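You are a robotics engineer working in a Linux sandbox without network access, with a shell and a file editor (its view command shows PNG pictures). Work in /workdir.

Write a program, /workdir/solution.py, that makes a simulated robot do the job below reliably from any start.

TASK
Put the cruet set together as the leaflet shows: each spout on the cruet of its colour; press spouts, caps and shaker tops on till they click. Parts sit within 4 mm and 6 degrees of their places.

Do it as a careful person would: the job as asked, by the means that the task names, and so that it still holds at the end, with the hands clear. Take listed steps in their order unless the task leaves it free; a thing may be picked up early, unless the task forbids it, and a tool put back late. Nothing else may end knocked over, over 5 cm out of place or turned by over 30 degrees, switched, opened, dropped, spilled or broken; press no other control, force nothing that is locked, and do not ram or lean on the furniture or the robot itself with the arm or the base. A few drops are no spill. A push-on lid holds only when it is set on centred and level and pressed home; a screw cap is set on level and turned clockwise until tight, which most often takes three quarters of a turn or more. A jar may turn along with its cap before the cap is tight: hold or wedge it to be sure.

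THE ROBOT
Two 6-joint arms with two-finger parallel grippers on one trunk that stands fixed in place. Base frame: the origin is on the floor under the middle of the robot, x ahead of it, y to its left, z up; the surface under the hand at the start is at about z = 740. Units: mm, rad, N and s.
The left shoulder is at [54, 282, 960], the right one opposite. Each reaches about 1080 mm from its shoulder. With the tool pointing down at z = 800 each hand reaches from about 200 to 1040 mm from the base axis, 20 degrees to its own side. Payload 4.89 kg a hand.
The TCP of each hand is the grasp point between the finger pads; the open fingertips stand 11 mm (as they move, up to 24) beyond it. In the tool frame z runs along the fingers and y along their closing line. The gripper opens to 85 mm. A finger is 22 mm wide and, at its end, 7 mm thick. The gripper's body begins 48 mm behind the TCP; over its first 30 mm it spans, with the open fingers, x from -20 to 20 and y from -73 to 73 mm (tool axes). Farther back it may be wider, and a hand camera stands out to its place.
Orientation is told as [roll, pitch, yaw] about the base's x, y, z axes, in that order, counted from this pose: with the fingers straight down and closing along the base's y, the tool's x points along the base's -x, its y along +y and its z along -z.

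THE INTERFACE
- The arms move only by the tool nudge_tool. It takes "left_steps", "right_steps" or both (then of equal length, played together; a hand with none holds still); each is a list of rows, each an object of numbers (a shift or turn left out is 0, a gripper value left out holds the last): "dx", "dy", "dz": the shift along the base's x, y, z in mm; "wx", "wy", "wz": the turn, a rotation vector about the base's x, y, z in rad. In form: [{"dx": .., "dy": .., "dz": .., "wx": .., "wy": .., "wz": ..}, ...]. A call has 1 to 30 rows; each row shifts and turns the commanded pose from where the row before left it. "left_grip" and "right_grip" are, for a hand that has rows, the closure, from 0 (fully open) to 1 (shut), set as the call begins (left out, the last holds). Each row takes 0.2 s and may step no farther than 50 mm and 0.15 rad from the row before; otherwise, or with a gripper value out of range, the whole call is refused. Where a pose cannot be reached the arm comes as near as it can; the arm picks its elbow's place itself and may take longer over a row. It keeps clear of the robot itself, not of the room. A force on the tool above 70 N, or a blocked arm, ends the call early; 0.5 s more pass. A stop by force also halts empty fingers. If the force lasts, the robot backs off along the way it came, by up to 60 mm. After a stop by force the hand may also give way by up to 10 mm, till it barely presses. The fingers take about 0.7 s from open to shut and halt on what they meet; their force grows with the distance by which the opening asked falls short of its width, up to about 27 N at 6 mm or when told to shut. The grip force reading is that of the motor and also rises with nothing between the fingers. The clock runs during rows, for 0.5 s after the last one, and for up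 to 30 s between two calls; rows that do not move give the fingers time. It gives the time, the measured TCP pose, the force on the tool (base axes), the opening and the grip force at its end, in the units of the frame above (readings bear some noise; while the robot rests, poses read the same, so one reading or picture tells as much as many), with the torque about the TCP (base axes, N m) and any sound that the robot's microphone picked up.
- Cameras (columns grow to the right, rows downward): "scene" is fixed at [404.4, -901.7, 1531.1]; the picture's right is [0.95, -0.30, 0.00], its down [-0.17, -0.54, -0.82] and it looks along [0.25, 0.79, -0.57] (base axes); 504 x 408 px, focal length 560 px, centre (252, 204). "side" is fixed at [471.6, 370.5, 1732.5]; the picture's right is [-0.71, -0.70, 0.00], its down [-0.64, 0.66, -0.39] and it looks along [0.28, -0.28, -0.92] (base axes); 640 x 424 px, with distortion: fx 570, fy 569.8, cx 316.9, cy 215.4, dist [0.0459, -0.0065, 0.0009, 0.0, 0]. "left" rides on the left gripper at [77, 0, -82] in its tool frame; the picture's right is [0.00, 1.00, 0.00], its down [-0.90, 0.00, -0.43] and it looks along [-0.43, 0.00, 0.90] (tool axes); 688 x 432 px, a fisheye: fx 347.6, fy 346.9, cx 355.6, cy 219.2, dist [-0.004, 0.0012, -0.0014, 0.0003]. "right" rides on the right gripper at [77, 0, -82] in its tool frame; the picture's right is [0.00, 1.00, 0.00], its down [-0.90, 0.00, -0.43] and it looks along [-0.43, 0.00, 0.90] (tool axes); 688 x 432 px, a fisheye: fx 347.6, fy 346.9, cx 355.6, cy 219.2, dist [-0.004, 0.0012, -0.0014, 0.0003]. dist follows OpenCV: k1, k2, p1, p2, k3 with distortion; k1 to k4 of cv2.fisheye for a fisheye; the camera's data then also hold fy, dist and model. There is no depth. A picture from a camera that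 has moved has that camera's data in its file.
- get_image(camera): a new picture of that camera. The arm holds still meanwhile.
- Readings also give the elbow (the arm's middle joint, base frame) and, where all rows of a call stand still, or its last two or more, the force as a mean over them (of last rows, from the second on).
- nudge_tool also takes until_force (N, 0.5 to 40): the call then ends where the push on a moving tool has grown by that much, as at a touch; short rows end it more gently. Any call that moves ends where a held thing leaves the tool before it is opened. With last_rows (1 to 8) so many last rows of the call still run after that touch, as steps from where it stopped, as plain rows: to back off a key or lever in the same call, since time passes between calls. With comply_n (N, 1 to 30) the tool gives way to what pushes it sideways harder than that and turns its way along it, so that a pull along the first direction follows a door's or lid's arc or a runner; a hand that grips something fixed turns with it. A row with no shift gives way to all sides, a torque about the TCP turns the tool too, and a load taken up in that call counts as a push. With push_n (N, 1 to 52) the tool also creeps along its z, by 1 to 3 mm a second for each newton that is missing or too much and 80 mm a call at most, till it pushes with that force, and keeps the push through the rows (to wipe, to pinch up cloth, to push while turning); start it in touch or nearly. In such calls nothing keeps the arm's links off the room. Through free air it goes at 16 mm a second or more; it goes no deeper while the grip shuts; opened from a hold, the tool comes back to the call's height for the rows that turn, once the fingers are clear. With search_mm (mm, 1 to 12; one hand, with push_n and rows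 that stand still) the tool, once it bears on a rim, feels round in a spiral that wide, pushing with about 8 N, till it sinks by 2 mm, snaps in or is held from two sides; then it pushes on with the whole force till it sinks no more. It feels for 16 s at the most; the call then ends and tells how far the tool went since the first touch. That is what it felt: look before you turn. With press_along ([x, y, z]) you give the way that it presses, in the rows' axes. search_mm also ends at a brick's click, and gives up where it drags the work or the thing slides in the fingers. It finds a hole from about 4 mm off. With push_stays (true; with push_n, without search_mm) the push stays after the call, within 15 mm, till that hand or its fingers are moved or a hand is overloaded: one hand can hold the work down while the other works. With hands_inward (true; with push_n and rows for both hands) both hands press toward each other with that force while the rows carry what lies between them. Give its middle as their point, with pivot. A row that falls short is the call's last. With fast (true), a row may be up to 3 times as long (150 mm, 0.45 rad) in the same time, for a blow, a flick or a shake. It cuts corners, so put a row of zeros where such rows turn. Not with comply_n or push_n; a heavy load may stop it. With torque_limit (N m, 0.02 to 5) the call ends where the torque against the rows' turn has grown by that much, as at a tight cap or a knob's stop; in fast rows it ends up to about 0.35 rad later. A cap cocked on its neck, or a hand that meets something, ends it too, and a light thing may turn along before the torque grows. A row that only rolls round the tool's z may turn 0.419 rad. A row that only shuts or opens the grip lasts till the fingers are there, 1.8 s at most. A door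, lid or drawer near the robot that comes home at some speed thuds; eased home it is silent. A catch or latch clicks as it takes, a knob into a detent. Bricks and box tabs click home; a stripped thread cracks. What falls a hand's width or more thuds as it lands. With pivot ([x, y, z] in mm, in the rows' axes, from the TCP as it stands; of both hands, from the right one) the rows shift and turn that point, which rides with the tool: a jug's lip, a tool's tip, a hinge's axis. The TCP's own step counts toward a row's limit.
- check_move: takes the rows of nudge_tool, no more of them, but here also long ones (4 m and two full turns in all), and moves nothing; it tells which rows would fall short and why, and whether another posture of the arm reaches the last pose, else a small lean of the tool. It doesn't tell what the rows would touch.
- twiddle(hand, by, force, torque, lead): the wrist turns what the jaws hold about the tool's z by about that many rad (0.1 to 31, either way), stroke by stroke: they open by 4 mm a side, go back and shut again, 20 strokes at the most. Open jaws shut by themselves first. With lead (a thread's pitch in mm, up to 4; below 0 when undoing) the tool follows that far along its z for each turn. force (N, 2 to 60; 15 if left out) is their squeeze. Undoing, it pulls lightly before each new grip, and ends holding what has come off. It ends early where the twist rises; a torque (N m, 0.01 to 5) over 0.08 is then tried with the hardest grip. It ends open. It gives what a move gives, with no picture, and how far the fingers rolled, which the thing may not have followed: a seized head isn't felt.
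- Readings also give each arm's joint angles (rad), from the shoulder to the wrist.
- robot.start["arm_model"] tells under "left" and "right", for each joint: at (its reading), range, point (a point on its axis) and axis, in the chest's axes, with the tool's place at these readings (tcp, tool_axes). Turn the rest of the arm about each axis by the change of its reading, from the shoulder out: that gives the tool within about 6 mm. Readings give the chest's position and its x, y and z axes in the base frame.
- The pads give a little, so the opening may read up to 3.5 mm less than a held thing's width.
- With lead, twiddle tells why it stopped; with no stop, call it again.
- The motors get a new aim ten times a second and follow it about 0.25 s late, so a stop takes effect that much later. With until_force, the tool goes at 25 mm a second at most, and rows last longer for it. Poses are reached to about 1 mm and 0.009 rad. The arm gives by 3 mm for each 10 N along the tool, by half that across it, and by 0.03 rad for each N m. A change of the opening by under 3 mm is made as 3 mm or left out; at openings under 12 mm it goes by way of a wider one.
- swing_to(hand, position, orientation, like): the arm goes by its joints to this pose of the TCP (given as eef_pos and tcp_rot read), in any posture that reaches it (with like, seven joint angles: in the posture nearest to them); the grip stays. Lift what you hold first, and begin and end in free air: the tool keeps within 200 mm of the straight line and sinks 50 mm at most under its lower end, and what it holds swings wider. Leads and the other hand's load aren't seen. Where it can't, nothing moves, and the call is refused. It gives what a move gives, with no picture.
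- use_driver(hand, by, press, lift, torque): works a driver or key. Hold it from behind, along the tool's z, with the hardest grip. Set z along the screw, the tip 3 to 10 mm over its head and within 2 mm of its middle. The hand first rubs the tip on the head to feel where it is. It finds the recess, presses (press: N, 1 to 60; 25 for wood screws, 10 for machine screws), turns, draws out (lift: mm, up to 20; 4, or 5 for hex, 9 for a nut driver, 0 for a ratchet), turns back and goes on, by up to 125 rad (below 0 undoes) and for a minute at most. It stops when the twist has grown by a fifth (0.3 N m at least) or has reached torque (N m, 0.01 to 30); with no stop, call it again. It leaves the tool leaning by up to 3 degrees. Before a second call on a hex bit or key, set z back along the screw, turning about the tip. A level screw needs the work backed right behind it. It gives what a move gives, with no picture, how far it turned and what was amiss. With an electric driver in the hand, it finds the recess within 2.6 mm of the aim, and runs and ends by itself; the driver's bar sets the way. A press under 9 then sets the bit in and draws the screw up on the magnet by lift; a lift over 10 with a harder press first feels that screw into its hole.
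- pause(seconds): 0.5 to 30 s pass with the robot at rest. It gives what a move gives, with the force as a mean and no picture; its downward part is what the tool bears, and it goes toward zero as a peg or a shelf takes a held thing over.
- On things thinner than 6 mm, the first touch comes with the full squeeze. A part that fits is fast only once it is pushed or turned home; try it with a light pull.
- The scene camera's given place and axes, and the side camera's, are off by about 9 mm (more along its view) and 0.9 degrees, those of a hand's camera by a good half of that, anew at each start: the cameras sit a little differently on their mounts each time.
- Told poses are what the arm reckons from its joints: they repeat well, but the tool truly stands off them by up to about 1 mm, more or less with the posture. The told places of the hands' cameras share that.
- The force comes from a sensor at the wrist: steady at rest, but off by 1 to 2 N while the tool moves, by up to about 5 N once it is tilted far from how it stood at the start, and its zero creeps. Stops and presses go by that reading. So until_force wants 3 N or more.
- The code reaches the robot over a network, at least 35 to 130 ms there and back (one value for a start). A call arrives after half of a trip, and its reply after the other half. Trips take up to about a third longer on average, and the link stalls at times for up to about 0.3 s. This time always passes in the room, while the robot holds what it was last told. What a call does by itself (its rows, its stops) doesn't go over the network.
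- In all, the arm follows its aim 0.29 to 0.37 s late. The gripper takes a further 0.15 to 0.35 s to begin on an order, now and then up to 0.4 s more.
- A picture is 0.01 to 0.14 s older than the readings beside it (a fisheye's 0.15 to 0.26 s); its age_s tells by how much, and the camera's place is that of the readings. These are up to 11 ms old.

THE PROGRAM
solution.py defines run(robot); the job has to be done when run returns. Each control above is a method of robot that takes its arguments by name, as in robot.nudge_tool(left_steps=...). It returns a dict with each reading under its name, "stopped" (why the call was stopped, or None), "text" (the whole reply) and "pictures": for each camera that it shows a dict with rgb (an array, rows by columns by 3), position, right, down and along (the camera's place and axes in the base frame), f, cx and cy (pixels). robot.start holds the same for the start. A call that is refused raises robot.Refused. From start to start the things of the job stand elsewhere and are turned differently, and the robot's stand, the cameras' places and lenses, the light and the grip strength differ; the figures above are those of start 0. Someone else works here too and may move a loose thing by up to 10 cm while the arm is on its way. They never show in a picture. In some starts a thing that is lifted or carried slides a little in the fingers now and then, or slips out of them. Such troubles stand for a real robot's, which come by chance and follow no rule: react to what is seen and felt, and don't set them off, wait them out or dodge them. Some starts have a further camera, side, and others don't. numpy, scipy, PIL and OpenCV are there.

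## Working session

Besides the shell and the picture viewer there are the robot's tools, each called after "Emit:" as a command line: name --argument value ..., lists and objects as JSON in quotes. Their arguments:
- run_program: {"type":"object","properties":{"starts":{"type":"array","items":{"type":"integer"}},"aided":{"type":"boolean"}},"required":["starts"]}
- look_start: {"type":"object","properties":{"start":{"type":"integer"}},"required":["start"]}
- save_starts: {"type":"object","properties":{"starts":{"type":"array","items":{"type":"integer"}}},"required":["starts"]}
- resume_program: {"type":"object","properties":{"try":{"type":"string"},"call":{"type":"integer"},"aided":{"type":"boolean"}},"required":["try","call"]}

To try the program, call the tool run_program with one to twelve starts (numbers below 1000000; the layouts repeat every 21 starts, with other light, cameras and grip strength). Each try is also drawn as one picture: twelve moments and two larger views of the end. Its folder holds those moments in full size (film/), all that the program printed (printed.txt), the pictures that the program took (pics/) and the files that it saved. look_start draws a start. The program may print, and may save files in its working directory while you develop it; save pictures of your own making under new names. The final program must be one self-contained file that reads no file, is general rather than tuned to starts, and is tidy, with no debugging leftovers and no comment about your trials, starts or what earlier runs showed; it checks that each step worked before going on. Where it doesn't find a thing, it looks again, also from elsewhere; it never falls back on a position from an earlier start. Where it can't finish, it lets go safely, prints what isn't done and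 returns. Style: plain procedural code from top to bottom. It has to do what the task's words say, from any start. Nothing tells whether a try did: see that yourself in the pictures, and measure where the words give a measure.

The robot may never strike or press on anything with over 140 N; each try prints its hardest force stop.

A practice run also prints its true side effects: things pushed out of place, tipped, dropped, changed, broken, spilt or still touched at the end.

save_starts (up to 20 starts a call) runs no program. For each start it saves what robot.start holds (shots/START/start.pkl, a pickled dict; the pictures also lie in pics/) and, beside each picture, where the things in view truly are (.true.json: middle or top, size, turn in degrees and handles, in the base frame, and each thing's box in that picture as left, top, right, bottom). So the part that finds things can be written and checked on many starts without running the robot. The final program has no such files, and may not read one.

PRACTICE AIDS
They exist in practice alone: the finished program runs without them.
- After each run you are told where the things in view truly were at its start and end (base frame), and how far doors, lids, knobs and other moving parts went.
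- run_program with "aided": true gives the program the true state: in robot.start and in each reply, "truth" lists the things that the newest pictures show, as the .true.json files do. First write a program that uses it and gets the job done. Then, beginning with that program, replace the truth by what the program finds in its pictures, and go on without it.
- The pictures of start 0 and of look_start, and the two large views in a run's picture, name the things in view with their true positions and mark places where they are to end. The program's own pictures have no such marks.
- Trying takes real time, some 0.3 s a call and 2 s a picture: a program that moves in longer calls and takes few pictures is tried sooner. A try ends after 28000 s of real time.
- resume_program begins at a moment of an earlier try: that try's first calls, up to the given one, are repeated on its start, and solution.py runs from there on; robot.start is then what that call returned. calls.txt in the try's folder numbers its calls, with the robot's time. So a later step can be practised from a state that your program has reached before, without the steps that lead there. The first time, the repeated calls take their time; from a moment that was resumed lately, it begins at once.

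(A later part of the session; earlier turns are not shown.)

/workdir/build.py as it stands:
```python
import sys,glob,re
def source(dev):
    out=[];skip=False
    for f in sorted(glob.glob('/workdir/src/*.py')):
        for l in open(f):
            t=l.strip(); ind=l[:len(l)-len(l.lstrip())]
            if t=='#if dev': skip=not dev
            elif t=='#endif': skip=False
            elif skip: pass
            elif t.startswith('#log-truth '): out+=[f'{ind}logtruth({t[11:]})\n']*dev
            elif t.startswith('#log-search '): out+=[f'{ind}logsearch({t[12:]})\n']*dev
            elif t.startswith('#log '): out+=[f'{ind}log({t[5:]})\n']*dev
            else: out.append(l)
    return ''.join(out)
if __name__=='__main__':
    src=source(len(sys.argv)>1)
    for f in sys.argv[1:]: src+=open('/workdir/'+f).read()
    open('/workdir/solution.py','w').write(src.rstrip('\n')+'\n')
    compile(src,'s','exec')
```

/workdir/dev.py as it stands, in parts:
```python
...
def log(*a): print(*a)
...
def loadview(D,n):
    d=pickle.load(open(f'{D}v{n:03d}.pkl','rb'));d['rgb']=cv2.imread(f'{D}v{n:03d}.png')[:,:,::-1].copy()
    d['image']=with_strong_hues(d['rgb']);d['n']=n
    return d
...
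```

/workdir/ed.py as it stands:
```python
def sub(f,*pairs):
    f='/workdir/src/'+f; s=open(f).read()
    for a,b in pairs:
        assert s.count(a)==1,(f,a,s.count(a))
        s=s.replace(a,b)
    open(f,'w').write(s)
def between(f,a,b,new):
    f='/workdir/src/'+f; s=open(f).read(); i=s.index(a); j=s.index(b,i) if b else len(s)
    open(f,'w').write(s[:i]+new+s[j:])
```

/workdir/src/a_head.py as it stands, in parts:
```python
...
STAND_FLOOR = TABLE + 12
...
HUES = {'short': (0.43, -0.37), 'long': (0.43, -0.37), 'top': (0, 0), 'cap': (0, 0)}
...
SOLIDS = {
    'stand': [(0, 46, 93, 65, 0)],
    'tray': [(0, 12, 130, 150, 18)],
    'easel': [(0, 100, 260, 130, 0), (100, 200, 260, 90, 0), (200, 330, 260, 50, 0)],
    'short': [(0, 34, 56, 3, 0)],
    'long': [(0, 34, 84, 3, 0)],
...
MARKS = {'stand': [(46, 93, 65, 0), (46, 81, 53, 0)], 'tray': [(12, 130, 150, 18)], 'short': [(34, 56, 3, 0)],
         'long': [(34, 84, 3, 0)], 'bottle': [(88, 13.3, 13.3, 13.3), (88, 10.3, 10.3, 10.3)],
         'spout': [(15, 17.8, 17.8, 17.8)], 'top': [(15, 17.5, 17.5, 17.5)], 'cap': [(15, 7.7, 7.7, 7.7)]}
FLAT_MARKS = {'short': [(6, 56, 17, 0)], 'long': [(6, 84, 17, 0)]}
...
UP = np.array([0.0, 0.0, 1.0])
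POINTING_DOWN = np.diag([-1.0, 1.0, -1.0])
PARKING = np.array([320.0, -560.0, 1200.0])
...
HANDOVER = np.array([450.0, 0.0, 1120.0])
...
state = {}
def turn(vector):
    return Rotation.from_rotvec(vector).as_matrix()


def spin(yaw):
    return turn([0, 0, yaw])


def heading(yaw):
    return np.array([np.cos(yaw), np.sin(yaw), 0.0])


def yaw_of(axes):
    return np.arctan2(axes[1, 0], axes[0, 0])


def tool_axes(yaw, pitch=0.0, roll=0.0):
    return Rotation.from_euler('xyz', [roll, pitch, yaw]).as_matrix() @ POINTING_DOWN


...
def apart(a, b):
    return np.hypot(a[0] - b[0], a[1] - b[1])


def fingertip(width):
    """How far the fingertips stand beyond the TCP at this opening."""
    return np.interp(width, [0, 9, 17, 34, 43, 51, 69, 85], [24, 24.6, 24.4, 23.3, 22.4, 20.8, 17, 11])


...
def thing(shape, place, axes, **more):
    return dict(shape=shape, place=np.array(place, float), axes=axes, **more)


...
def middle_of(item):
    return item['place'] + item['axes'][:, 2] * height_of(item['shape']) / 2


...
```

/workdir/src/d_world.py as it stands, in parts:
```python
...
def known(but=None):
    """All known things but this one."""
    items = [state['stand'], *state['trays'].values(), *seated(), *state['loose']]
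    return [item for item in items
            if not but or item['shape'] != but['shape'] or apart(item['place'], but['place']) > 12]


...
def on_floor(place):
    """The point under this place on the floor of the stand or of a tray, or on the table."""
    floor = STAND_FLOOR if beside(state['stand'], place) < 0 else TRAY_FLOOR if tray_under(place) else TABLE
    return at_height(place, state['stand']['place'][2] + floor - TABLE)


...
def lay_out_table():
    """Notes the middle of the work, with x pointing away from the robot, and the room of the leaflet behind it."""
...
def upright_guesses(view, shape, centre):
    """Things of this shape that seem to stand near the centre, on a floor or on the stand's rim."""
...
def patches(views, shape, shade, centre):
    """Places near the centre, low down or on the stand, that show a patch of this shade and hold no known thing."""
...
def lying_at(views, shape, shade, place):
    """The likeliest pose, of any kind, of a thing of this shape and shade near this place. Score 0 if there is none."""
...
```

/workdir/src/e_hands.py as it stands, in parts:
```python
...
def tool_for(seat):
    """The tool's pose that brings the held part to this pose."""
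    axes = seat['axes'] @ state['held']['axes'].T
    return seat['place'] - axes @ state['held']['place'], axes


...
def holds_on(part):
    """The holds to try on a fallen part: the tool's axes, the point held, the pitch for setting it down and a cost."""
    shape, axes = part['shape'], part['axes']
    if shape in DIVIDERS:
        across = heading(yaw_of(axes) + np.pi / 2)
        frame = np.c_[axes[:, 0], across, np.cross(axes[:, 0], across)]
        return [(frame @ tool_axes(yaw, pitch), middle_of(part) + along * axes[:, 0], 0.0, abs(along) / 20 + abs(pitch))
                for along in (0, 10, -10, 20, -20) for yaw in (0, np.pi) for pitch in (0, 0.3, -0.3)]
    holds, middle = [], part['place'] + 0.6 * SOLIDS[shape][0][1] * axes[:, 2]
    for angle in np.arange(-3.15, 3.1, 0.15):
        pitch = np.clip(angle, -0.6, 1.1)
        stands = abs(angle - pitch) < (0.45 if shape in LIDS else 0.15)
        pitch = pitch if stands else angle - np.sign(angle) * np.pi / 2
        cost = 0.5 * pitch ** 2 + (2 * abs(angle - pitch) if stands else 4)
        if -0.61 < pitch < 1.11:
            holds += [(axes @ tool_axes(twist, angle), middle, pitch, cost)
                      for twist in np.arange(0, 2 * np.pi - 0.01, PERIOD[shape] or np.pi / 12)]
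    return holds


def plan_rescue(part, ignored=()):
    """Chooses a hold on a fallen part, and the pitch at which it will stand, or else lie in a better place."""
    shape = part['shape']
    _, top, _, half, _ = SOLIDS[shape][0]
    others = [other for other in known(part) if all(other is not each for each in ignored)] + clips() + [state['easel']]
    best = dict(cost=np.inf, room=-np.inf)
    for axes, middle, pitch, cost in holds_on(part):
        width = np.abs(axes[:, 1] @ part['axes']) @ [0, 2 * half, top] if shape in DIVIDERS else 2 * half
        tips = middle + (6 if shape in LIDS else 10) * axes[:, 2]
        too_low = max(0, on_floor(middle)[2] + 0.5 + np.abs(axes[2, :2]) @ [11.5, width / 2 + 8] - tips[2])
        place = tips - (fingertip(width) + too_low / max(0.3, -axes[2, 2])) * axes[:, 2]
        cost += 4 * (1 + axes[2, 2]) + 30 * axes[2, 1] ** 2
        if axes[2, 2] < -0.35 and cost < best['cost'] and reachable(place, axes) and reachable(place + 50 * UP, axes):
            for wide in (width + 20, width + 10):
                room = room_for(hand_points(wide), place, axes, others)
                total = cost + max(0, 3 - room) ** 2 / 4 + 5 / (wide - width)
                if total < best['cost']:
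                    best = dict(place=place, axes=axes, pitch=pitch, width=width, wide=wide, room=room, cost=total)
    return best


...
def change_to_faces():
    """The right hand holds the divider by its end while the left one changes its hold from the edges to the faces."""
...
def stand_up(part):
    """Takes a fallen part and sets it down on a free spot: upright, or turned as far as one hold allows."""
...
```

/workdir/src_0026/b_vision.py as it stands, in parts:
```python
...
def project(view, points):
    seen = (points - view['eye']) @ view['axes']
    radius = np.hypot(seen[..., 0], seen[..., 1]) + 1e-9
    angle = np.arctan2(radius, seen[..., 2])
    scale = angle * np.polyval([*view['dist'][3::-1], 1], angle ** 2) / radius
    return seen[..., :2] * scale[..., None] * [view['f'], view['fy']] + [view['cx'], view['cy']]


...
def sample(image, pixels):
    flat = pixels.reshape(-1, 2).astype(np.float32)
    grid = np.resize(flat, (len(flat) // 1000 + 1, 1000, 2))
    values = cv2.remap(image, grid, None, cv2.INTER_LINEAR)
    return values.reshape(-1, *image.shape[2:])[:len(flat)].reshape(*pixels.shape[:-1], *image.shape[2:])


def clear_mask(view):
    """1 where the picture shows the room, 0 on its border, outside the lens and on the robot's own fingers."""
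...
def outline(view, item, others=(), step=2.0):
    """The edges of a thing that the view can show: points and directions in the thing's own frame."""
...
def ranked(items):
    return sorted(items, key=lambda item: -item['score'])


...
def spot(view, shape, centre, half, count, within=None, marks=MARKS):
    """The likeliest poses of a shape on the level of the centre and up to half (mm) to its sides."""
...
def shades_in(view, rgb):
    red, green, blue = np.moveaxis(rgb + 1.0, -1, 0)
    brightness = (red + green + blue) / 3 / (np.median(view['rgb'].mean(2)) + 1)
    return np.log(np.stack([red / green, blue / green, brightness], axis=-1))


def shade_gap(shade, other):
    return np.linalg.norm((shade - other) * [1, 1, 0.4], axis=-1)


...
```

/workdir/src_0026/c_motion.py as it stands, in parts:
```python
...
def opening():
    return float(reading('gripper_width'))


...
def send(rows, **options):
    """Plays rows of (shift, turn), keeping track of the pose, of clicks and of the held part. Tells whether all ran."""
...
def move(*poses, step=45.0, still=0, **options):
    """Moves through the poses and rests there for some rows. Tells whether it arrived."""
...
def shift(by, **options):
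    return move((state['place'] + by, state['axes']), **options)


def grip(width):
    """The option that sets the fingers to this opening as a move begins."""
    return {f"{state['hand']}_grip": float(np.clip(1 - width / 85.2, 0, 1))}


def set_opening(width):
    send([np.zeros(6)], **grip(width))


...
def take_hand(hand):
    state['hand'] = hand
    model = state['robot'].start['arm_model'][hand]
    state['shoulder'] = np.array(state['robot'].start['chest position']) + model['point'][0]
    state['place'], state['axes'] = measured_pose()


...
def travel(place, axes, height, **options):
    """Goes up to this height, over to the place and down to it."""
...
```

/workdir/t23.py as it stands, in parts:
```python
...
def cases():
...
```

```bash
cd /workdir && cat > t24.py <<'E'
import glob,re,numpy as np
H=[];C=[]
for f in sorted(glob.glob('/workdir/runs/0[12]*/log.txt')):
    if int(f.split('/')[-2][:3])<18: continue
    n=0;h=[];c=[]
    for l in open(f):
        if l.startswith('====='): break
        m=re.match(r'LOOSE None (short|long|cap) .*\[([^\[]*)\]$',l.strip())
        if m: (c if m[1]=='cap' else h).append([float(x) for x in m[2].split()])
    if h: print(f.split('/')[-2][:3],f.split('/')[-2][9:],len(h),np.round(np.array(h)[:,:2].ravel(),2).tolist(),'cap',np.round(np.mean(c,0)[:2],2).tolist() if c else '')
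E
python3 t24.py; cat t14.py
```

```text
019 53 3 [0.37, -0.31, 0.38, -0.28, 0.37, -0.28] cap [0.03, -0.03]
019 55 3 [0.35, -0.35, 0.37, -0.3, 0.38, -0.41] cap [-0.01, -0.02]
021 53 3 [0.38, -0.31, 0.37, -0.29, 0.37, -0.28] cap [0.03, -0.02]
021 55 3 [0.35, -0.36, 0.37, -0.31, 0.39, -0.41] cap [-0.01, -0.03]
022 35 3 [0.28, -0.26, 0.31, -0.25, 0.31, -0.28] cap [-0.05, -0.01]
022 44 3 [0.33, -0.31, 0.31, -0.28, 0.32, -0.3] cap [0.01, -0.06]
023 35 3 [0.3, -0.27, 0.3, -0.29, 0.3, -0.24] cap [-0.05, -0.01]
023 44 3 [0.35, -0.33, 0.32, -0.29, 0.33, -0.27] cap [0.01, -0.07]
024 58 3 [0.37, -0.3, 0.35, -0.27, 0.31, -0.25] cap [0.02, -0.01]
024 59 3 [0.38, -0.31, 0.35, -0.29, 0.34, -0.28] cap [0.0, -0.02]
024 60 3 [0.37, -0.3, 0.31, -0.15, 0.38, -0.28] cap [0.0, -0.0]
024 61 3 [0.39, -0.34, 0.35, -0.28, 0.38, -0.31] cap [0.05, -0.04]
024 63 3 [0.35, -0.28, 0.34, -0.27, 0.3, -0.26] cap [0.0, 0.0]
024 64 3 [0.33, -0.23, 0.31, -0.22, 0.32, -0.19] cap [-0.02, 0.02]
024 65 3 [0.37, -0.27, 0.37, -0.25, 0.36, -0.21] cap [0.03, -0.01]
024 66 3 [0.39, -0.31, 0.4, -0.33, 0.4, -0.28] cap [0.02, -0.02]
025 67 3 [0.42, -0.37, 0.43, -0.36, 0.39, -0.34] cap [0.05, -0.06]
025 68 3 [0.36, -0.29, 0.3, -0.26, 0.34, -0.28] cap [0.01, -0.01]
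025 69 3 [0.39, -0.34, 0.34, -0.31, 0.33, -0.28] cap [-0.0, -0.0]
025 70 3 [0.35, -0.24, 0.27, -0.15, 0.27, -0.14] cap [-0.01, 0.01]
025 71 3 [0.43, -0.3, 0.31, -0.19, 0.3, -0.16] cap [0.08, -0.05]
025 72 3 [0.37, -0.28, 0.38, -0.28, 0.4, -0.32] cap [0.06, -0.07]
025 73 3 [0.32, -0.3, 0.34, -0.31, 0.35, -0.34] cap [-0.01, -0.05]
025 74 3 [0.39, -0.34, 0.42, -0.36, 0.37, -0.3] cap [0.05, -0.06]
025 75 3 [0.35, -0.3, 0.35, -0.27, 0.36, -0.33] cap [0.01, -0.04]
025 76 3 [0.39, -0.37, 0.38, -0.33, 0.38, -0.33] cap [0.01, -0.02]
025 77 3 [0.37, -0.3, 0.34, -0.24, 0.31, -0.24] cap [0.0, 0.0]
025 78 3 [0.37, -0.25, 0.41, -0.26, 0.51, -0.5] cap [0.02, -0.02]
026 70 3 [0.31, -0.22, 0.27, -0.16, 0.25, -0.15] cap [-0.02, 0.01]
026 73 3 [0.32, -0.3, 0.32, -0.31, 0.35, -0.34] cap [-0.01, -0.05]
026 78 3 [0.52, -0.55, 0.43, -0.25, 0.4, -0.32] cap [0.02, -0.01]
026 79 3 [0.32, -0.26, 0.29, -0.23, 0.25, -0.22] cap [-0.0, -0.0]
026 80 3 [0.32, -0.21, 0.31, -0.18, 0.32, -0.2] cap [0.0, 0.02]
026 81 3 [0.35, -0.22, 0.37, -0.23, 0.38, -0.27] cap [0.02, 0.0]
026 82 3 [0.32, -0.3, 0.33, -0.26, 0.37, -0.37] cap [0.02, -0.06]
026 84 3 [0.4, -0.35, 0.39, -0.35, 0.35, -0.34] cap [0.01, -0.0]
027 81 2 [0.35, -0.22, 0.35, -0.22] cap [0.02, 0.0]
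028 85 3 [0.29, -0.27, 0.24, -0.21, 0.28, -0.21] cap [-0.04, 0.0]
028 86 3 [0.45, -0.4, 0.44, -0.32, 0.41, -0.31] cap [0.06, -0.06]
028 87 3 [0.45, -0.43, 0.45, -0.46, 0.46, -0.43] cap [0.02, -0.06]
028 89 2 [0.24, -0.14, 0.27, -0.17] cap [-0.01, 0.01]
# offline re-run of the first two surveys of logged runs: compares the parts found with the truth
from dev import *
import sys,time
VERB[0]=False
for D in sorted(d for r in sys.argv[1:] for d in glob.glob(f'runs/{r}*/')):
    if not os.path.exists(D+'v014.pkl'): continue
    n=next(k for k in range(7,20) if loadview(D,k)['state']['trays'])
    V=[loadview(D,k) for k in range(n,n+4)]
    state.update(V[0]['state']); state.update(loose=[],shades={},seated=[])
    it=iter(V); G['look_at']=lambda *a,**k: next(it); t0=time.time()
    for name,shapes in TRAYS.items(): survey(state['trays'][name]['place'],shapes)
    T={t['name']+str(t['place']):dict(name=t['name'],centre=t['place']) for t in truths(int(D.split('start')[1][:-1])%21) if 'stand' not in t['name']}
    bad=[]
    for t in T.values():
        nm=t['name'].replace('salt','white').replace('pepper','black'); sh=shape_of(nm)
        p=min([p for p in state['loose'] if p['shape']==sh],key=lambda p:apart(p['place'],t['centre']),default=None)
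        if not p or apart(p['place'],t['centre'])>3 or not upright(p) or (p['colour'] and p['colour'] not in nm): bad.append(nm)
    print(D[5:-1],len(state['loose']),len(T),bad,'min',{s:round(min([p['score'] for p in state['loose'] if p['shape']==s],default=0),2) for s in GRIPS},'%.0fs'%(time.time()-t0),flush=True)
```

```bash
cd /workdir && grep -n "HUES" src/*.py && grep -n "def find_fallen" -A 26 src/d_world.py && grep -n "def change_to_faces" -A 34 src/e_hands.py
```

```text
src/a_head.py:27:HUES = {'short': (0.43, -0.37), 'long': (0.43, -0.37), 'top': (0, 0), 'cap': (0, 0)}
src/b_vision.py:306:    if shape in HUES:
src/b_vision.py:308:        best[np.linalg.norm(hues - HUES[shape], axis=-1) > 0.3] = -1
src/d_world.py:183:            if shade is None or crowded(guess, others) or np.hypot(*(shade[:2] - HUES.get(shape, shade[:2]))) > 0.3:
272:def find_fallen(views, kind, centre):
273-    """Looks for a part of this kind that lies near the centre, and notes it if a nearer look bears it out."""
274-    shape, shade, guesses = kind[0], state['shades'][kind], []
275-    places = patches(views, shape, shade, centre)
276-    if shape in DIVIDERS:
277-        flat = [guess for view in views for guess in spot(view, shape, on_floor(centre), 200, 2, marks=FLAT_MARKS)]
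278-        high = [guess for view in views for guess in upright_guesses(view, shape, centre)
279-                if guess['place'][2] > STAND_FLOOR + 10]
280-        places = [guess['place'] + 3 * UP for guess in flat + high] + places[:4]
281-    for place in places:
282-        guesses.append(lying_at(views, shape, shade, place))
283-        if guesses[-1]['score'] > 0.32:
284-            break
285-    for guess in ranked(guess for guess in guesses if guess['score'] > 0.15)[:2]:
286-        near = [look_at(middle_of(guess), 200, yaw, pitch) for yaw, pitch in ((0, 0.25), (-0.8, -0.25), (0.8, -0.25))]
287-        part = lying_at(near, shape, shade, middle_of(guess))
288-        #log 'FALLEN', show(guess), '->', part['score'] and (show(part), 'middle', middle_of(part), 'tilt %.0f' % np.degrees(np.arccos(np.clip(part['axes'][2, 2], -1, 1))))
289-        if part['score'] > (0.1 if shape == 'bottle' else 0.165):
290-            axes = spin(yaw_of(part['axes'])) if part['axes'][2, 2] > 0.995 else part['axes']
291-            state['loose'].append(dict(part, axes=axes, colour=kind[1]))
292-            return
293-
294-
295-def kind_of(part):
296-    return part['shape'], part.get('colour')
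297-
298-
326:def change_to_faces():
327-    """The right hand holds the divider by its end while the left one changes its hold from the edges to the faces."""
328-    held, first, second = state['held'], tool_axes(0, 0, np.pi / 4), tool_axes(np.pi / 2, -np.pi / 4)
329-    inward, top = second[:, 2], -second[:, 0]
330-    flat = max((first @ turn([0, -np.pi / 2, 0]) @ spin(yaw) for yaw in (0, np.pi)),
331-               key=lambda axes: -top @ axes @ held['axes'][2])
332-    travel(*tool_for(thing(held['shape'], HANDOVER - 17 * flat[:, 2], flat)), HANDOVER[2], still=1)
333-    if not state['held']:
334-        return
335-    state['held'] = None
336-    end = HANDOVER - (SOLIDS[held['shape']][0][2] - 22 + fingertip(6)) * inward
337-    axes = tool_axes(*np.sign(state['axes'][1, 0]) * np.array([-np.pi / 2, -np.pi / 4]))
338-    take_hand('right')
339-    move((end - 55 * inward, first), **grip(45))
340-    move((end, first), step=12, until_force=10)
341-    set_opening(0)
342-    if opening() > 3:
343-        take_hand('left')
344-        set_opening(55)
345-        move((HANDOVER + 85 * top, axes))
346-        take_hand('right')
347-        send([np.r_[0, 0, 0, Rotation.from_matrix(second @ first.T).as_rotvec() / 12]] * 12)
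348-        take_hand('left')
349-        move((HANDOVER + (4 + fingertip(6)) * top, axes), step=12, until_force=10, **grip(35))
350-        set_opening(0)
351-        held = dict(held, place=np.array([0, 0, 21 + fingertip(6)]), axes=POINTING_DOWN)
352-        take_hand('right')
353-    set_opening(30)
354-    shift(-60 * inward)
355-    move((PARKING, tool_axes(0)))
356-    take_hand('left')
357-    state['held'] = held if opening() > 3 else None
358-
359-
360-def stand_up(part):
```

```bash
cd /workdir && cat > e3.py <<'E'
from ed import *
sub('a_head.py',("HUES = {'short': (0.43, -0.37), 'long': (0.43, -0.37), 'top': (0, 0), 'cap': (0, 0)}",
"# The hues of the wooden and of the plain parts, and how far the light may change them.\nHUES = {'short': (0.48, -0.43, 0.47), 'long': (0.48, -0.43, 0.47), 'top': (0, 0, 0.3), 'cap': (0, 0, 0.3)}"))
sub('b_vision.py',("""    if shape in HUES:
        hues = shades_in(view, cv2.blur(sample(view['rgb'], pixels), (3, 3)))[..., :2]
        best[np.linalg.norm(hues - HUES[shape], axis=-1) > 0.3] = -1
""","""    best[~hue_fits(shape, shades_in(view, cv2.blur(sample(view['rgb'], pixels), (3, 3))))] = -1
"""),("def shade_gap(shade, other):","""def hue_fits(shape, shades):
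    red, blue, play = HUES.get(shape, (0, 0, np.inf))
    return np.hypot(shades[..., 0] - red, shades[..., 1] - blue) < play


def shade_gap(shade, other):"""))
sub('d_world.py',("or np.hypot(*(shade[:2] - HUES.get(shape, shade[:2]))) > 0.3:","or not hue_fits(shape, shade):"),
("""        flat = [guess for view in views for guess in spot(view, shape, on_floor(centre), 200, 2, marks=FLAT_MARKS)]
        high = [guess for view in views for guess in upright_guesses(view, shape, centre)
                if guess['place'][2] > STAND_FLOOR + 10]
        places = [guess['place'] + 3 * UP for guess in flat + high] + places[:4]
""","""        places = divider_places(views, shape, centre) + places[:4]
"""),
("def find_fallen(views, kind, centre):",'''def divider_places(views, shape, centre):
    """Places near the centre where edges of no known thing look like those of a divider, flat or on edge."""
    places = []
    for view in views:
        mask = clear_mask(view).copy()
        for item in known():
            for pixel in project(view, item['place'] + outline(view, item, step=1.5)[0] @ item['axes'].T):
                cv2.circle(mask, np.round(pixel).astype(int), 2, 0, -1)
        for marks, level, count in ((FLAT_MARKS, 0, 3), (MARKS, 0, 3), (MARKS, 42, 1)):
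            guesses = spot(dict(view, clear=mask), shape, on_floor(centre) + level * UP, 200, count, marks=marks)
            places += [(rank, guess['place'] + (marks[shape][0][0] - 3) * UP) for rank, guess in enumerate(guesses)]
    return [place for _, place in sorted(places, key=lambda each: each[0])]


def find_fallen(views, kind, centre):'''))
sub('e_hands.py',("""        across = heading(yaw_of(axes) + np.pi / 2)
        frame =""","""        across = heading(yaw_of(axes) + np.pi / 2)
        if axes[2, 2] < -0.1:
            across = axes[:, 2] * np.sign(axes[:, 2] @ across)
        frame ="""),
("+ 5 / (wide - width)\n","+ 5 / (wide - width) + abs(axes[2, 1]) * (wide - width) / 4\n"))
between('e_hands.py','def change_to_faces():','def stand_up(part):','''def change_to_faces():
    """The right hand holds the divider by its end while the left one changes its hold from the edges to the faces."""
    held, first, second = state['held'], tool_axes(0, 0, np.pi / 4), tool_axes(np.pi / 2, -np.pi / 4)
    inward, top = second[:, 2], -second[:, 0]
    flat = max((first @ turn([0, -np.pi / 2, 0]) @ spin(yaw) for yaw in (0, np.pi)),
               key=lambda axes: -top @ axes @ held['axes'][2])
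    travel(*tool_for(thing(held['shape'], HANDOVER - 17 * flat[:, 2], flat)), HANDOVER[2], still=3)
    state['held'] = None
    if opening() > 20:
        end = HANDOVER - (SOLIDS[held['shape']][0][2] - 22 + fingertip(6)) * inward
        axes = tool_axes(*np.sign(state['axes'][1, 0]) * np.array([-np.pi / 2, -np.pi / 4]))
        take_hand('right')
        move((end - 55 * inward, first), **grip(50))
        move((end, first), step=12, until_force=10)
        set_opening(0)
        if 3 < opening() < 12:
            take_hand('left')
            set_opening(55)
            move((HANDOVER + 85 * top, axes))
            take_hand('right')
            send([np.r_[0, 0, 0, Rotation.from_matrix(second @ first.T).as_rotvec() / 12]] * 12)
            take_hand('left')
            move((HANDOVER + (4 + fingertip(6)) * top, axes), step=12, until_force=10, **grip(35))
            set_opening(0)
            take_hand('right')
        set_opening(opening() + 20)
        shift(-60 * inward)
        move((PARKING, tool_axes(0)))
        take_hand('left')
    by_faces = dict(held, place=np.array([0, 0, 21 + fingertip(6)]), axes=POINTING_DOWN)
    state['held'] = None if opening() < 3 else by_faces if opening() < 20 else held


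''')
E
python3 e3.py && cat > t25.py <<'E'
from t23 import *
import time
for D,pair,c,t in cases():
    views=[loadview(D,k) for k in pair]; state.update(views[1]['state']); shape=t[0].split()[0]
    if 'easel' not in state: lay_out_table()
    state.setdefault('shades',{}); state.setdefault('hand','left')
    t0=time.time(); shade=state['shades'].get((shape,None),np.array([.37,-.3,-.1]))
    pl=divider_places(views,shape,c)+patches(views,shape,shade,c)[:4]
    d=[apart(p,t[1]) for p in pl]; G2=[]
    for p in pl:
        G2.append(lying_at(views,shape,shade,p))
        if G2[-1]['score']>.32: break
    R=ranked(g for g in G2 if g['score']>.15)[:2]
    print(D[14:-1],pair,t[1:],'near',[k for k,x in enumerate(d) if x<30],'n',len(G2),[(round(g['score'],2),round(np.linalg.norm(middle_of(g)-t[1]))) for g in R],'%.0fs'%(time.time()-t0),flush=True)
E
timeout 570 python3 t25.py
```

```text
019_start53 [17, 18] ([894.0, 317.0, 768.0], 12) near [0, 1, 13, 14] n 18 [(0.24, 6), (0.24, 6)] 32s
019_start53 [36, 37] ([814.0, 179.0, 789.0], 90) near [0, 3] n 1 [(0.34, 2)] 8s
019_start53 [38, 39] ([814.0, 179.0, 789.0], 90) near [0, 3] n 1 [(0.37, 2)] 8s
019_start55 [61, 62] ([620.0, 729.0, 755.0], 90) near [0, 3] n 1 [(0.34, 1)] 8s
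019_start55 [63, 64] ([673.0, 725.0, 743.0], 90) near [0, 3] n 18 [(0.25, 10), (0.25, 9)] 101s
019_start55 [65, 66] ([673.0, 725.0, 743.0], 90) near [0, 3, 17] n 18 [(0.32, 2), (0.28, 1)] 89s
019_start55 [77, 78] ([686.0, 723.0, 743.0], 90) near [0, 3, 12, 15] n 18 [(0.27, 2), (0.27, 2)] 95s
019_start55 [79, 80] ([686.0, 723.0, 743.0], 90) near [3, 6, 8] n 18 [(0.27, 1), (0.27, 1)] 93s
021_start53 [23, 24] ([783.0, 187.0, 775.0], 95) near [0, 3, 16] n 1 [(0.36, 1)] 4s
021_start53 [28, 29] ([782.0, 187.0, 775.0], 95) near [0, 3, 14, 15, 16] n 1 [(0.33, 2)] 4s
021_start53 [33, 34] ([782.0, 187.0, 775.0], 95) near [0, 3, 14, 15, 16, 17] n 1 [(0.34, 2)] 4s
021_start53 [69, 70] ([903.0, 289.0, 753.0], 90) near [0, 3, 9, 11] n 1 [(0.34, 1)] 8s
021_start53 [90, 91] ([903.0, 289.0, 753.0], 90) near [0, 3] n 4 [(0.33, 3), (0.32, 6)] 23s
021_start55 [22, 23] ([520.0, 525.0, 788.0], 21) near [4, 6, 7] n 18 [(0.3, 2), (0.3, 2)] 43s
021_start55 [30, 31] ([520.0, 525.0, 788.0], 21) near [4, 5, 7, 10] n 18 [] 42s
```

```bash
cd /workdir; sed -i 's/in cases():/in cases()[19:]:/' t25.py && timeout 570 python3 t25.py
```

```text
027_start81 [1, 2] ([933.0, 268.0, 753.0], 70) near [0, 1, 3, 10, 16] n 1 [(0.42, 3)] 3s
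027_start81 [7, 8] ([932.0, 269.0, 747.0], 90) near [0, 3, 4, 7, 9, 11, 16] n 10 [(0.32, 1), (0.32, 1)] 18s
028_start85 [13, 14] ([502.0, 859.0, 757.0], 107) near [0, 3, 10, 11, 13] n 1 [(0.38, 4)] 3s
028_start85 [19, 20] ([503.0, 859.0, 747.0], 90) near [0, 3, 11, 16] n 1 [(0.44, 2)] 3s
028_start86 [20, 21] ([849.0, 136.0, 751.0], 91) near [0, 3, 15] n 1 [(0.32, 2)] 3s
028_start87 [20, 21] ([481.0, 676.0, 776.0], 17) near [4, 11] n 5 [(0.35, 1), (0.18, 65)] 10s
028_start87 [25, 26] ([481.0, 676.0, 776.0], 17) near [4, 10] n 5 [(0.37, 0)] 10s
028_start89 [15, 16] ([927.0, 453.0, 753.0], 69) near [0, 3, 11, 16] n 1 [(0.33, 2)] 4s
```

```bash
cd /workdir && timeout 570 python3 t14.py 026 028 025_start7 2>&1 | cut -c1-200
```

```text
025_start70 19 15 [] min {'short': 0.43, 'long': 0.43, 'bottle': 0.26, 'top': 0.43, 'spout': 0.26, 'cap': 0.35} 6s
025_start71 19 15 [] min {'short': 0.36, 'long': 0.37, 'bottle': 0.26, 'top': 0.27, 'spout': 0.25, 'cap': 0.35} 6s
025_start72 19 15 [] min {'short': 0.31, 'long': 0.4, 'bottle': 0.29, 'top': 0.31, 'spout': 0.22, 'cap': 0.32} 6s
025_start73 19 15 [] min {'short': 0.28, 'long': 0.35, 'bottle': 0.24, 'top': 0.31, 'spout': 0.28, 'cap': 0.34} 6s
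025_start74 19 15 [] min {'short': 0.33, 'long': 0.35, 'bottle': 0.25, 'top': 0.38, 'spout': 0.23, 'cap': 0.31} 6s
025_start75 19 15 [] min {'short': 0.35, 'long': 0.37, 'bottle': 0.28, 'top': 0.3, 'spout': 0.25, 'cap': 0.33} 6s
025_start76 19 15 [] min {'short': 0.39, 'long': 0.41, 'bottle': 0.29, 'top': 0.23, 'spout': 0.28, 'cap': 0.36} 6s
025_start77 19 15 [] min {'short': 0.44, 'long': 0.48, 'bottle': 0.29, 'top': 0.29, 'spout': 0.31, 'cap': 0.24} 6s
025_start78 19 15 [] min {'short': 0.4, 'long': 0.39, 'bottle': 0.3, 'top': 0.25, 'spout': 0.24, 'cap': 0.3} 6s
026_start70 19 15 [] min {'short': 0.42, 'long': 0.43, 'bottle': 0.26, 'top': 0.45, 'spout': 0.26, 'cap': 0.35} 6s
026_start73 19 15 [] min {'short': 0.29, 'long': 0.34, 'bottle': 0.23, 'top': 0.3, 'spout': 0.27, 'cap': 0.33} 6s
026_start78 19 15 [] min {'short': 0.41, 'long': 0.4, 'bottle': 0.28, 'top': 0.25, 'spout': 0.24, 'cap': 0.22} 6s
026_start79 19 15 [] min {'short': 0.46, 'long': 0.5, 'bottle': 0.3, 'top': 0.29, 'spout': 0.21, 'cap': 0.3} 7s
026_start80 19 15 [] min {'short': 0.42, 'long': 0.44, 'bottle': 0.31, 'top': 0.36, 'spout': 0.24, 'cap': 0.39} 6s
026_start81 19 15 [] min {'short': 0.32, 'long': 0.37, 'bottle': 0.27, 'top': 0.35, 'spout': 0.25, 'cap': 0.33} 6s
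026_start82 19 15 [] min {'short': 0.31, 'long': 0.4, 'bottle': 0.25, 'top': 0.34, 'spout': 0.29, 'cap': 0.32} 6s
026_start84 19 15 [] min {'short': 0.43, 'long': 0.44, 'bottle': 0.24, 'top': 0.33, 'spout': 0.25, 'cap': 0.26} 6s
028_start85 19 15 [] min {'short': 0.42, 'long': 0.45, 'bottle': 0.28, 'top': 0.37, 'spout': 0.25, 'cap': 0.35} 6s
028_start86 19 15 [] min {'short': 0.37, 'long': 0.4, 'bottle': 0.3, 'top': 0.32, 'spout': 0.21, 'cap': 0.33} 6s
028_start87 19 15 [] min {'short': 0.39, 'long': 0.42, 'bottle': 0.27, 'top': 0.29, 'spout': 0.29, 'cap': 0.34} 6s
028_start89 19 15 [] min {'short': 0.41, 'long': 0.45, 'bottle': 0.31, 'top': 0.36, 'spout': 0.23, 'cap': 0.35} 6s
```

```bash
cd /workdir && python3 -c "
from ed import *
sub('d_world.py',(\"if guesses[-1]['score'] > 0.32:\",\"if guesses[-1]['score'] > 0.3:\"))" && python3 build.py hooks.py exp9.py
```

```text
(no output)
```

Emit:
run_program --starts '[87,89,88,90,91,92]' --aided true

```text
start 87: the program ran to its end; ended at 457 s after 191 calls; force stops 0; side effects: none; picture: runs/029_start87/film.png
truly, at the start (base frame, mm): marble cruet stand middle [448.0, 520.0, 763.0], turned -92.0 degrees; short divider middle [461.0, 810.0, 761.0], turned -101.0 degrees; short divider middle [515.0, 799.0, 761.0], turned -101.0 degrees; long divider middle [569.0, 789.0, 761.0], turned -101.0 degrees; brown soy cruet middle [532.0, 332.0, 788.0], turned -88.0 degrees; blue vinegar cruet middle [535.0, 252.0, 788.0], turned -88.0 degrees; yellow patis cruet middle [539.0, 172.0, 788.0], turned -88.0 degrees; red ketchup cruet middle [452.0, 329.0, 788.0], turned -88.0 degrees; square salt shaker middle [467.0, 245.0, 788.0], turned 89.0 degrees; square pepper shaker middle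 [459.0, 169.0, 788.0], turned -88.0 degrees; brown cruet spout middle [352.0, 215.0, 760.0], turned -88.0 degrees; white spout cap middle [368.0, 903.0, 752.0], turned -101.0 degrees; blue cruet spout middle [347.0, 331.0, 760.0], turned -88.0 degrees; white spout cap middle [359.0, 854.0, 752.0], turned -101.0 degrees; yellow cruet spout middle [397.0, 167.0, 760.0], turned -173.0 degrees; white spout cap middle [350.0, 805.0, 752.0], turned -101.0 degrees
truly, at the end (base frame, mm): marble cruet stand middle [448.0, 520.0, 763.0], turned -92.0 degrees; short divider middle [446.0, 492.0, 769.0], turned 178.0 degrees; short divider middle [449.0, 547.0, 769.0], turned 178.0 degrees; long divider middle [448.0, 519.0, 769.0], turned -92.0 degrees; brown soy cruet middle [532.0, 332.0, 788.0], turned -88.0 degrees; blue vinegar cruet middle [535.0, 252.0, 788.0], turned -88.0 degrees; yellow patis cruet middle [539.0, 172.0, 788.0], turned -88.0 degrees; red ketchup cruet middle [452.0, 329.0, 788.0], turned -88.0 degrees; square salt shaker middle [467.0, 245.0, 788.0], turned 89.0 degrees; square pepper shaker middle [459.0, 169.0, 788.0], turned -88.0 degrees; brown cruet spout middle [352.0, 215.0, 760.0], turned -88.0 degrees; white spout cap middle [368.0, 903.0, 752.0], turned -101.0 degrees; blue cruet spout middle [347.0, 331.0, 760.0], turned -88.0 degrees; white spout cap middle [359.0, 854.0, 752.0], turned -101.0 degrees; yellow cruet spout middle [397.0, 167.0, 760.0], turned -173.0 degrees; white spout cap middle [350.0, 805.0, 752.0], turned -101.0 degrees
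['short divider 1', 'short divider 2', 'long divider']

start 89: the program ran to its end; ended at 933 s after 591 calls; force stops 0; side effects: none; picture: runs/029_start89/film.png
truly, at the start (base frame, mm): marble cruet stand middle [839.0, 172.0, 763.0], turned 164.0 degrees; short divider middle [1020.0, 394.0, 761.0], turned -133.0 degrees; short divider middle [1060.0, 357.0, 761.0], turned -133.0 degrees; long divider middle [1101.0, 320.0, 761.0], turned -133.0 degrees; brown soy cruet middle [739.0, -9.0, 788.0], turned -135.0 degrees; blue vinegar cruet middle [682.0, -65.0, 788.0], turned -135.0 degrees; yellow patis cruet middle [625.0, -121.0, 788.0], turned -135.0 degrees; red ketchup cruet middle [682.0, 48.0, 788.0], turned -135.0 degrees; square salt shaker middle [620.0, -17.0, 788.0], turned 51.0 degrees; square pepper shaker middle [569.0, -65.0, 788.0], turned -135.0 degrees; brown cruet spout middle [465.0, 28.0, 760.0], turned 128.0 degrees; white spout cap middle [992.0, 523.0, 752.0], turned -133.0 degrees; blue cruet spout middle [613.0, 127.0, 760.0], turned -135.0 degrees; white spout cap middle [958.0, 486.0, 752.0], turned -133.0 degrees; yellow cruet spout middle [516.0, -27.0, 760.0], turned 120.0 degrees; white spout cap middle [924.0, 449.0, 752.0], turned -133.0 degrees
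truly, at the end (base frame, mm): marble cruet stand middle [839.0, 172.0, 763.0], turned 164.0 degrees; short divider middle [866.0, 165.0, 769.0], turned -106.0 degrees; short divider middle [1022.0, 288.0, 765.0], turned -133.0 degrees; long divider middle [639.0, 224.0, 757.0], turned 0.0 degrees; brown soy cruet middle [739.0, -9.0, 788.0], turned -135.0 degrees; blue vinegar cruet middle [682.0, -65.0, 788.0], turned -135.0 degrees; yellow patis cruet middle [625.0, -121.0, 788.0], turned -135.0 degrees; red ketchup cruet middle [682.0, 48.0, 788.0], turned -135.0 degrees; square salt shaker middle [620.0, -17.0, 788.0], turned 51.0 degrees; square pepper shaker middle [569.0, -65.0, 788.0], turned -135.0 degrees; brown cruet spout middle [465.0, 28.0, 760.0], turned 128.0 degrees; white spout cap middle [991.0, 522.0, 752.0], turned -133.0 degrees; blue cruet spout middle [613.0, 127.0, 760.0], turned -135.0 degrees; white spout cap middle [957.0, 485.0, 752.0], turned -133.0 degrees; yellow cruet spout middle [516.0, -27.0, 760.0], turned 120.0 degrees; white spout cap middle [924.0, 448.0, 752.0], turned -133.0 degrees
['short divider 1']

start 88: the program ran to its end; ended at 334 s after 168 calls; force stops 0; side effects: none; picture: runs/029_start88/film.png
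truly, at the start (base frame, mm): marble cruet stand middle [430.0, 514.0, 763.0], turned -46.0 degrees; short divider middle [456.0, 825.0, 761.0], turned -78.0 degrees; short divider middle [510.0, 836.0, 761.0], turned -78.0 degrees; long divider middle [563.0, 847.0, 761.0], turned -78.0 degrees; brown soy cruet middle [540.0, 315.0, 788.0], turned -88.0 degrees; blue vinegar cruet middle [535.0, 221.0, 788.0], turned 165.0 degrees; yellow patis cruet middle [547.0, 156.0, 788.0], turned -88.0 degrees; red ketchup cruet middle [460.0, 312.0, 788.0], turned -88.0 degrees; square salt shaker middle [463.0, 232.0, 788.0], turned -88.0 degrees; square pepper shaker middle [467.0, 152.0, 788.0], turned -88.0 degrees; brown cruet spout middle [381.0, 204.0, 760.0], turned 86.0 degrees; white spout cap middle [335.0, 875.0, 752.0], turned -78.0 degrees; blue cruet spout middle [355.0, 315.0, 760.0], turned -88.0 degrees; white spout cap middle [345.0, 827.0, 752.0], turned -78.0 degrees; yellow cruet spout middle [362.0, 141.0, 760.0], turned -88.0 degrees; white spout cap middle [355.0, 778.0, 752.0], turned -78.0 degrees
truly, at the end (base frame, mm): marble cruet stand middle [430.0, 514.0, 763.0], turned -46.0 degrees; short divider middle [450.0, 494.0, 769.0], turned -136.0 degrees; short divider middle [411.0, 534.0, 769.0], turned 44.0 degrees; long divider middle [430.0, 513.0, 769.0], turned -46.0 degrees; brown soy cruet middle [540.0, 315.0, 788.0], turned -88.0 degrees; blue vinegar cruet middle [535.0, 221.0, 788.0], turned 165.0 degrees; yellow patis cruet middle [547.0, 156.0, 788.0], turned -88.0 degrees; red ketchup cruet middle [460.0, 312.0, 788.0], turned -88.0 degrees; square salt shaker middle [463.0, 232.0, 788.0], turned -88.0 degrees; square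 pepper shaker middle [467.0, 152.0, 788.0], turned -88.0 degrees; brown cruet spout middle [381.0, 204.0, 760.0], turned 86.0 degrees; white spout cap middle [335.0, 875.0, 752.0], turned -78.0 degrees; blue cruet spout middle [355.0, 315.0, 760.0], turned -88.0 degrees; white spout cap middle [345.0, 827.0, 752.0], turned -78.0 degrees; yellow cruet spout middle [362.0, 141.0, 760.0], turned -88.0 degrees; white spout cap middle [355.0, 778.0, 752.0], turned -78.0 degrees
['short divider 1', 'short divider 2', 'long divider']

start 90: the program ran to its end; ended at 285 s after 148 calls; force stops 0; side effects: none; picture: runs/029_start90/film.png
truly, at the start (base frame, mm): marble cruet stand middle [863.0, 18.0, 763.0], turned -137.0 degrees; short divider middle [1028.0, 253.0, 761.0], turned -138.0 degrees; short divider middle [1065.0, 212.0, 761.0], turned -138.0 degrees; long divider middle [1102.0, 171.0, 761.0], turned -138.0 degrees; brown soy cruet middle [757.0, -156.0, 788.0], turned -135.0 degrees; blue vinegar cruet middle [700.0, -212.0, 788.0], turned -135.0 degrees; yellow patis cruet middle [643.0, -269.0, 788.0], turned -135.0 degrees; red ketchup cruet middle [700.0, -99.0, 788.0], turned -135.0 degrees; square salt shaker middle [626.0, -114.0, 788.0], turned 134.0 degrees; square pepper shaker middle [587.0, -212.0, 788.0], turned -135.0 degrees; brown cruet spout middle [486.0, -105.0, 760.0], turned -170.0 degrees; white spout cap middle [1011.0, 383.0, 752.0], turned -138.0 degrees; blue cruet spout middle [631.0, -20.0, 760.0], turned -135.0 degrees; white spout cap middle [974.0, 349.0, 752.0], turned -138.0 degrees; yellow cruet spout middle [571.0, -49.0, 760.0], turned -56.0 degrees; white spout cap middle [937.0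, 316.0, 752.0], turned -138.0 degrees
truly, at the end (base frame, mm): marble cruet stand middle [863.0, 18.0, 763.0], turned -137.0 degrees; short divider middle [842.0, -1.0, 769.0], turned 133.0 degrees; short divider middle [884.0, 38.0, 769.0], turned 133.0 degrees; long divider middle [863.0, 19.0, 769.0], turned -137.0 degrees; brown soy cruet middle [757.0, -156.0, 788.0], turned -135.0 degrees; blue vinegar cruet middle [700.0, -212.0, 788.0], turned -135.0 degrees; yellow patis cruet middle [643.0, -269.0, 788.0], turned -135.0 degrees; red ketchup cruet middle [700.0, -99.0, 788.0], turned -135.0 degrees; square salt shaker middle [626.0, -114.0, 788.0], turned 134.0 degrees; square pepper shaker middle [587.0, -212.0, 788.0], turned -135.0 degrees; brown cruet spout middle [486.0, -105.0, 760.0], turned -170.0 degrees; white spout cap middle [1011.0, 382.0, 752.0], turned -138.0 degrees; blue cruet spout middle [631.0, -20.0, 760.0], turned -135.0 degrees; white spout cap middle [974.0, 349.0, 752.0], turned -138.0 degrees; yellow cruet spout middle [571.0, -49.0, 760.0], turned -56.0 degrees; white spout cap middle [937.0, 315.0, 752.0], turned -138.0 degrees
['short divider 1', 'short divider 2', 'long divider']

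start 91: the program ran to its end; ended at 591 s after 229 calls; force stops 0; side effects: none; picture: runs/029_start91/film.png
truly, at the start (base frame, mm): marble cruet stand middle [805.0, 136.0, 763.0], turned -151.0 degrees; short divider middle [1010.0, 379.0, 761.0], turned -125.0 degrees; short divider middle [1055.0, 348.0, 761.0], turned -125.0 degrees; long divider middle [1100.0, 316.0, 761.0], turned -125.0 degrees; brown soy cruet middle [700.0, -39.0, 788.0], turned -133.0 degrees; blue vinegar cruet middle [645.0, -97.0, 788.0], turned -133.0 degrees; yellow patis cruet middle [590.0, -156.0, 788.0], turned -133.0 degrees; red ketchup cruet middle [642.0, 16.0, 788.0], turned -133.0 degrees; square salt shaker middle [587.0, -42.0, 788.0], turned -133.0 degrees; square pepper shaker middle [532.0, -101.0, 788.0], turned -133.0 degrees; brown cruet spout middle [491.0, 8.0, 760.0], turned -133.0 degrees; white spout cap middle [964.0, 502.0, 752.0], turned -125.0 degrees; blue cruet spout middle [570.0, 93.0, 760.0], turned -133.0 degrees; white spout cap middle [936.0, 462.0, 752.0], turned -125.0 degrees; yellow cruet spout middle [472.0, -80.0, 760.0], turned 58.0 degrees; white spout cap middle [907.0, 421.0, 752.0], turned -125.0 degrees
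truly, at the end (base frame, mm): marble cruet stand middle [805.0, 136.0, 763.0], turned -151.0 degrees; short divider middle [830.0, 149.0, 769.0], turned 119.0 degrees; short divider middle [780.0, 123.0, 769.0], turned 119.0 degrees; long divider middle [1121.0, 284.0, 756.0], turned -106.0 degrees; brown soy cruet middle [700.0, -39.0, 788.0], turned -133.0 degrees; blue vinegar cruet middle [645.0, -97.0, 788.0], turned -133.0 degrees; yellow patis cruet middle [590.0, -156.0, 788.0], turned -133.0 degrees; red ketchup cruet middle [642.0, 16.0, 788.0], turned -133.0 degrees; square salt shaker middle [587.0, -42.0, 788.0], turned -133.0 degrees; square pepper shaker middle [532.0, -101.0, 788.0], turned -133.0 degrees; brown cruet spout middle [491.0, 8.0, 760.0], turned -133.0 degrees; white spout cap middle [966.0, 500.0, 752.0], turned -126.0 degrees; blue cruet spout middle [570.0, 93.0, 760.0], turned -133.0 degrees; white spout cap middle [937.0, 460.0, 752.0], turned -126.0 degrees; yellow cruet spout middle [472.0, -80.0, 760.0], turned 58.0 degrees; white spout cap middle [908.0, 419.0, 752.0], turned -125.0 degrees
['short divider 1', 'short divider 2']

start 92: the program ran to its end; ended at 262 s after 143 calls; force stops 0; side effects: none; picture: runs/029_start92/film.png
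truly, at the start (base frame, mm): marble cruet stand middle [800.0, 58.0, 763.0], turned 121.0 degrees; short divider middle [1013.0, 295.0, 761.0], turned -140.0 degrees; short divider middle [1048.0, 252.0, 761.0], turned -140.0 degrees; long divider middle [1083.0, 210.0, 761.0], turned -140.0 degrees; brown soy cruet middle [705.0, -112.0, 788.0], turned -130.0 degrees; blue vinegar cruet middle [653.0, -173.0, 788.0], turned -130.0 degrees; yellow patis cruet middle [601.0, -234.0, 788.0], turned -130.0 degrees; red ketchup cruet middle [644.0, -60.0, 788.0], turned -130.0 degrees; square salt shaker middle [592.0, -121.0, 788.0], turned -130.0 degrees; square pepper shaker middle [540.0, -182.0, 788.0], turned -130.0 degrees; brown cruet spout middle [494.0, -75.0, 760.0], turned -130.0 degrees; white spout cap middle [1002.0, 426.0, 752.0], turned -140.0 degrees; blue cruet spout middle [569.0, 13.0, 760.0], turned -130.0 degrees; white spout cap middle [963.0, 394.0, 752.0], turned -140.0 degrees; yellow cruet spout middle [456.0, -119.0, 760.0], turned -130.0 degrees; white spout cap middle [925.0, 362.0, 752.0], turned -140.0 degrees
truly, at the end (base frame, mm): marble cruet stand middle [800.0, 58.0, 763.0], turned 121.0 degrees; short divider middle [814.0, 34.0, 769.0], turned -148.0 degrees; short divider middle [785.0, 82.0, 769.0], turned -148.0 degrees; long divider middle [800.0, 58.0, 769.0], turned 122.0 degrees; brown soy cruet middle [705.0, -112.0, 788.0], turned -130.0 degrees; blue vinegar cruet middle [653.0, -173.0, 788.0], turned -130.0 degrees; yellow patis cruet middle [601.0, -234.0, 788.0], turned -130.0 degrees; red ketchup cruet middle [644.0, -60.0, 788.0], turned -130.0 degrees; square salt shaker middle [592.0, -121.0, 788.0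], turned -130.0 degrees; square pepper shaker middle [540.0, -182.0, 788.0], turned -130.0 degrees; brown cruet spout middle [494.0, -75.0, 760.0], turned -130.0 degrees; white spout cap middle [1002.0, 429.0, 752.0], turned -139.0 degrees; blue cruet spout middle [569.0, 13.0, 760.0], turned -130.0 degrees; white spout cap middle [964.0, 397.0, 752.0], turned -139.0 degrees; yellow cruet spout middle [456.0, -119.0, 760.0], turned -130.0 degrees; white spout cap middle [926.0, 364.0, 752.0], turned -139.0 degrees
['short divider 1', 'short divider 2', 'long divider']
```

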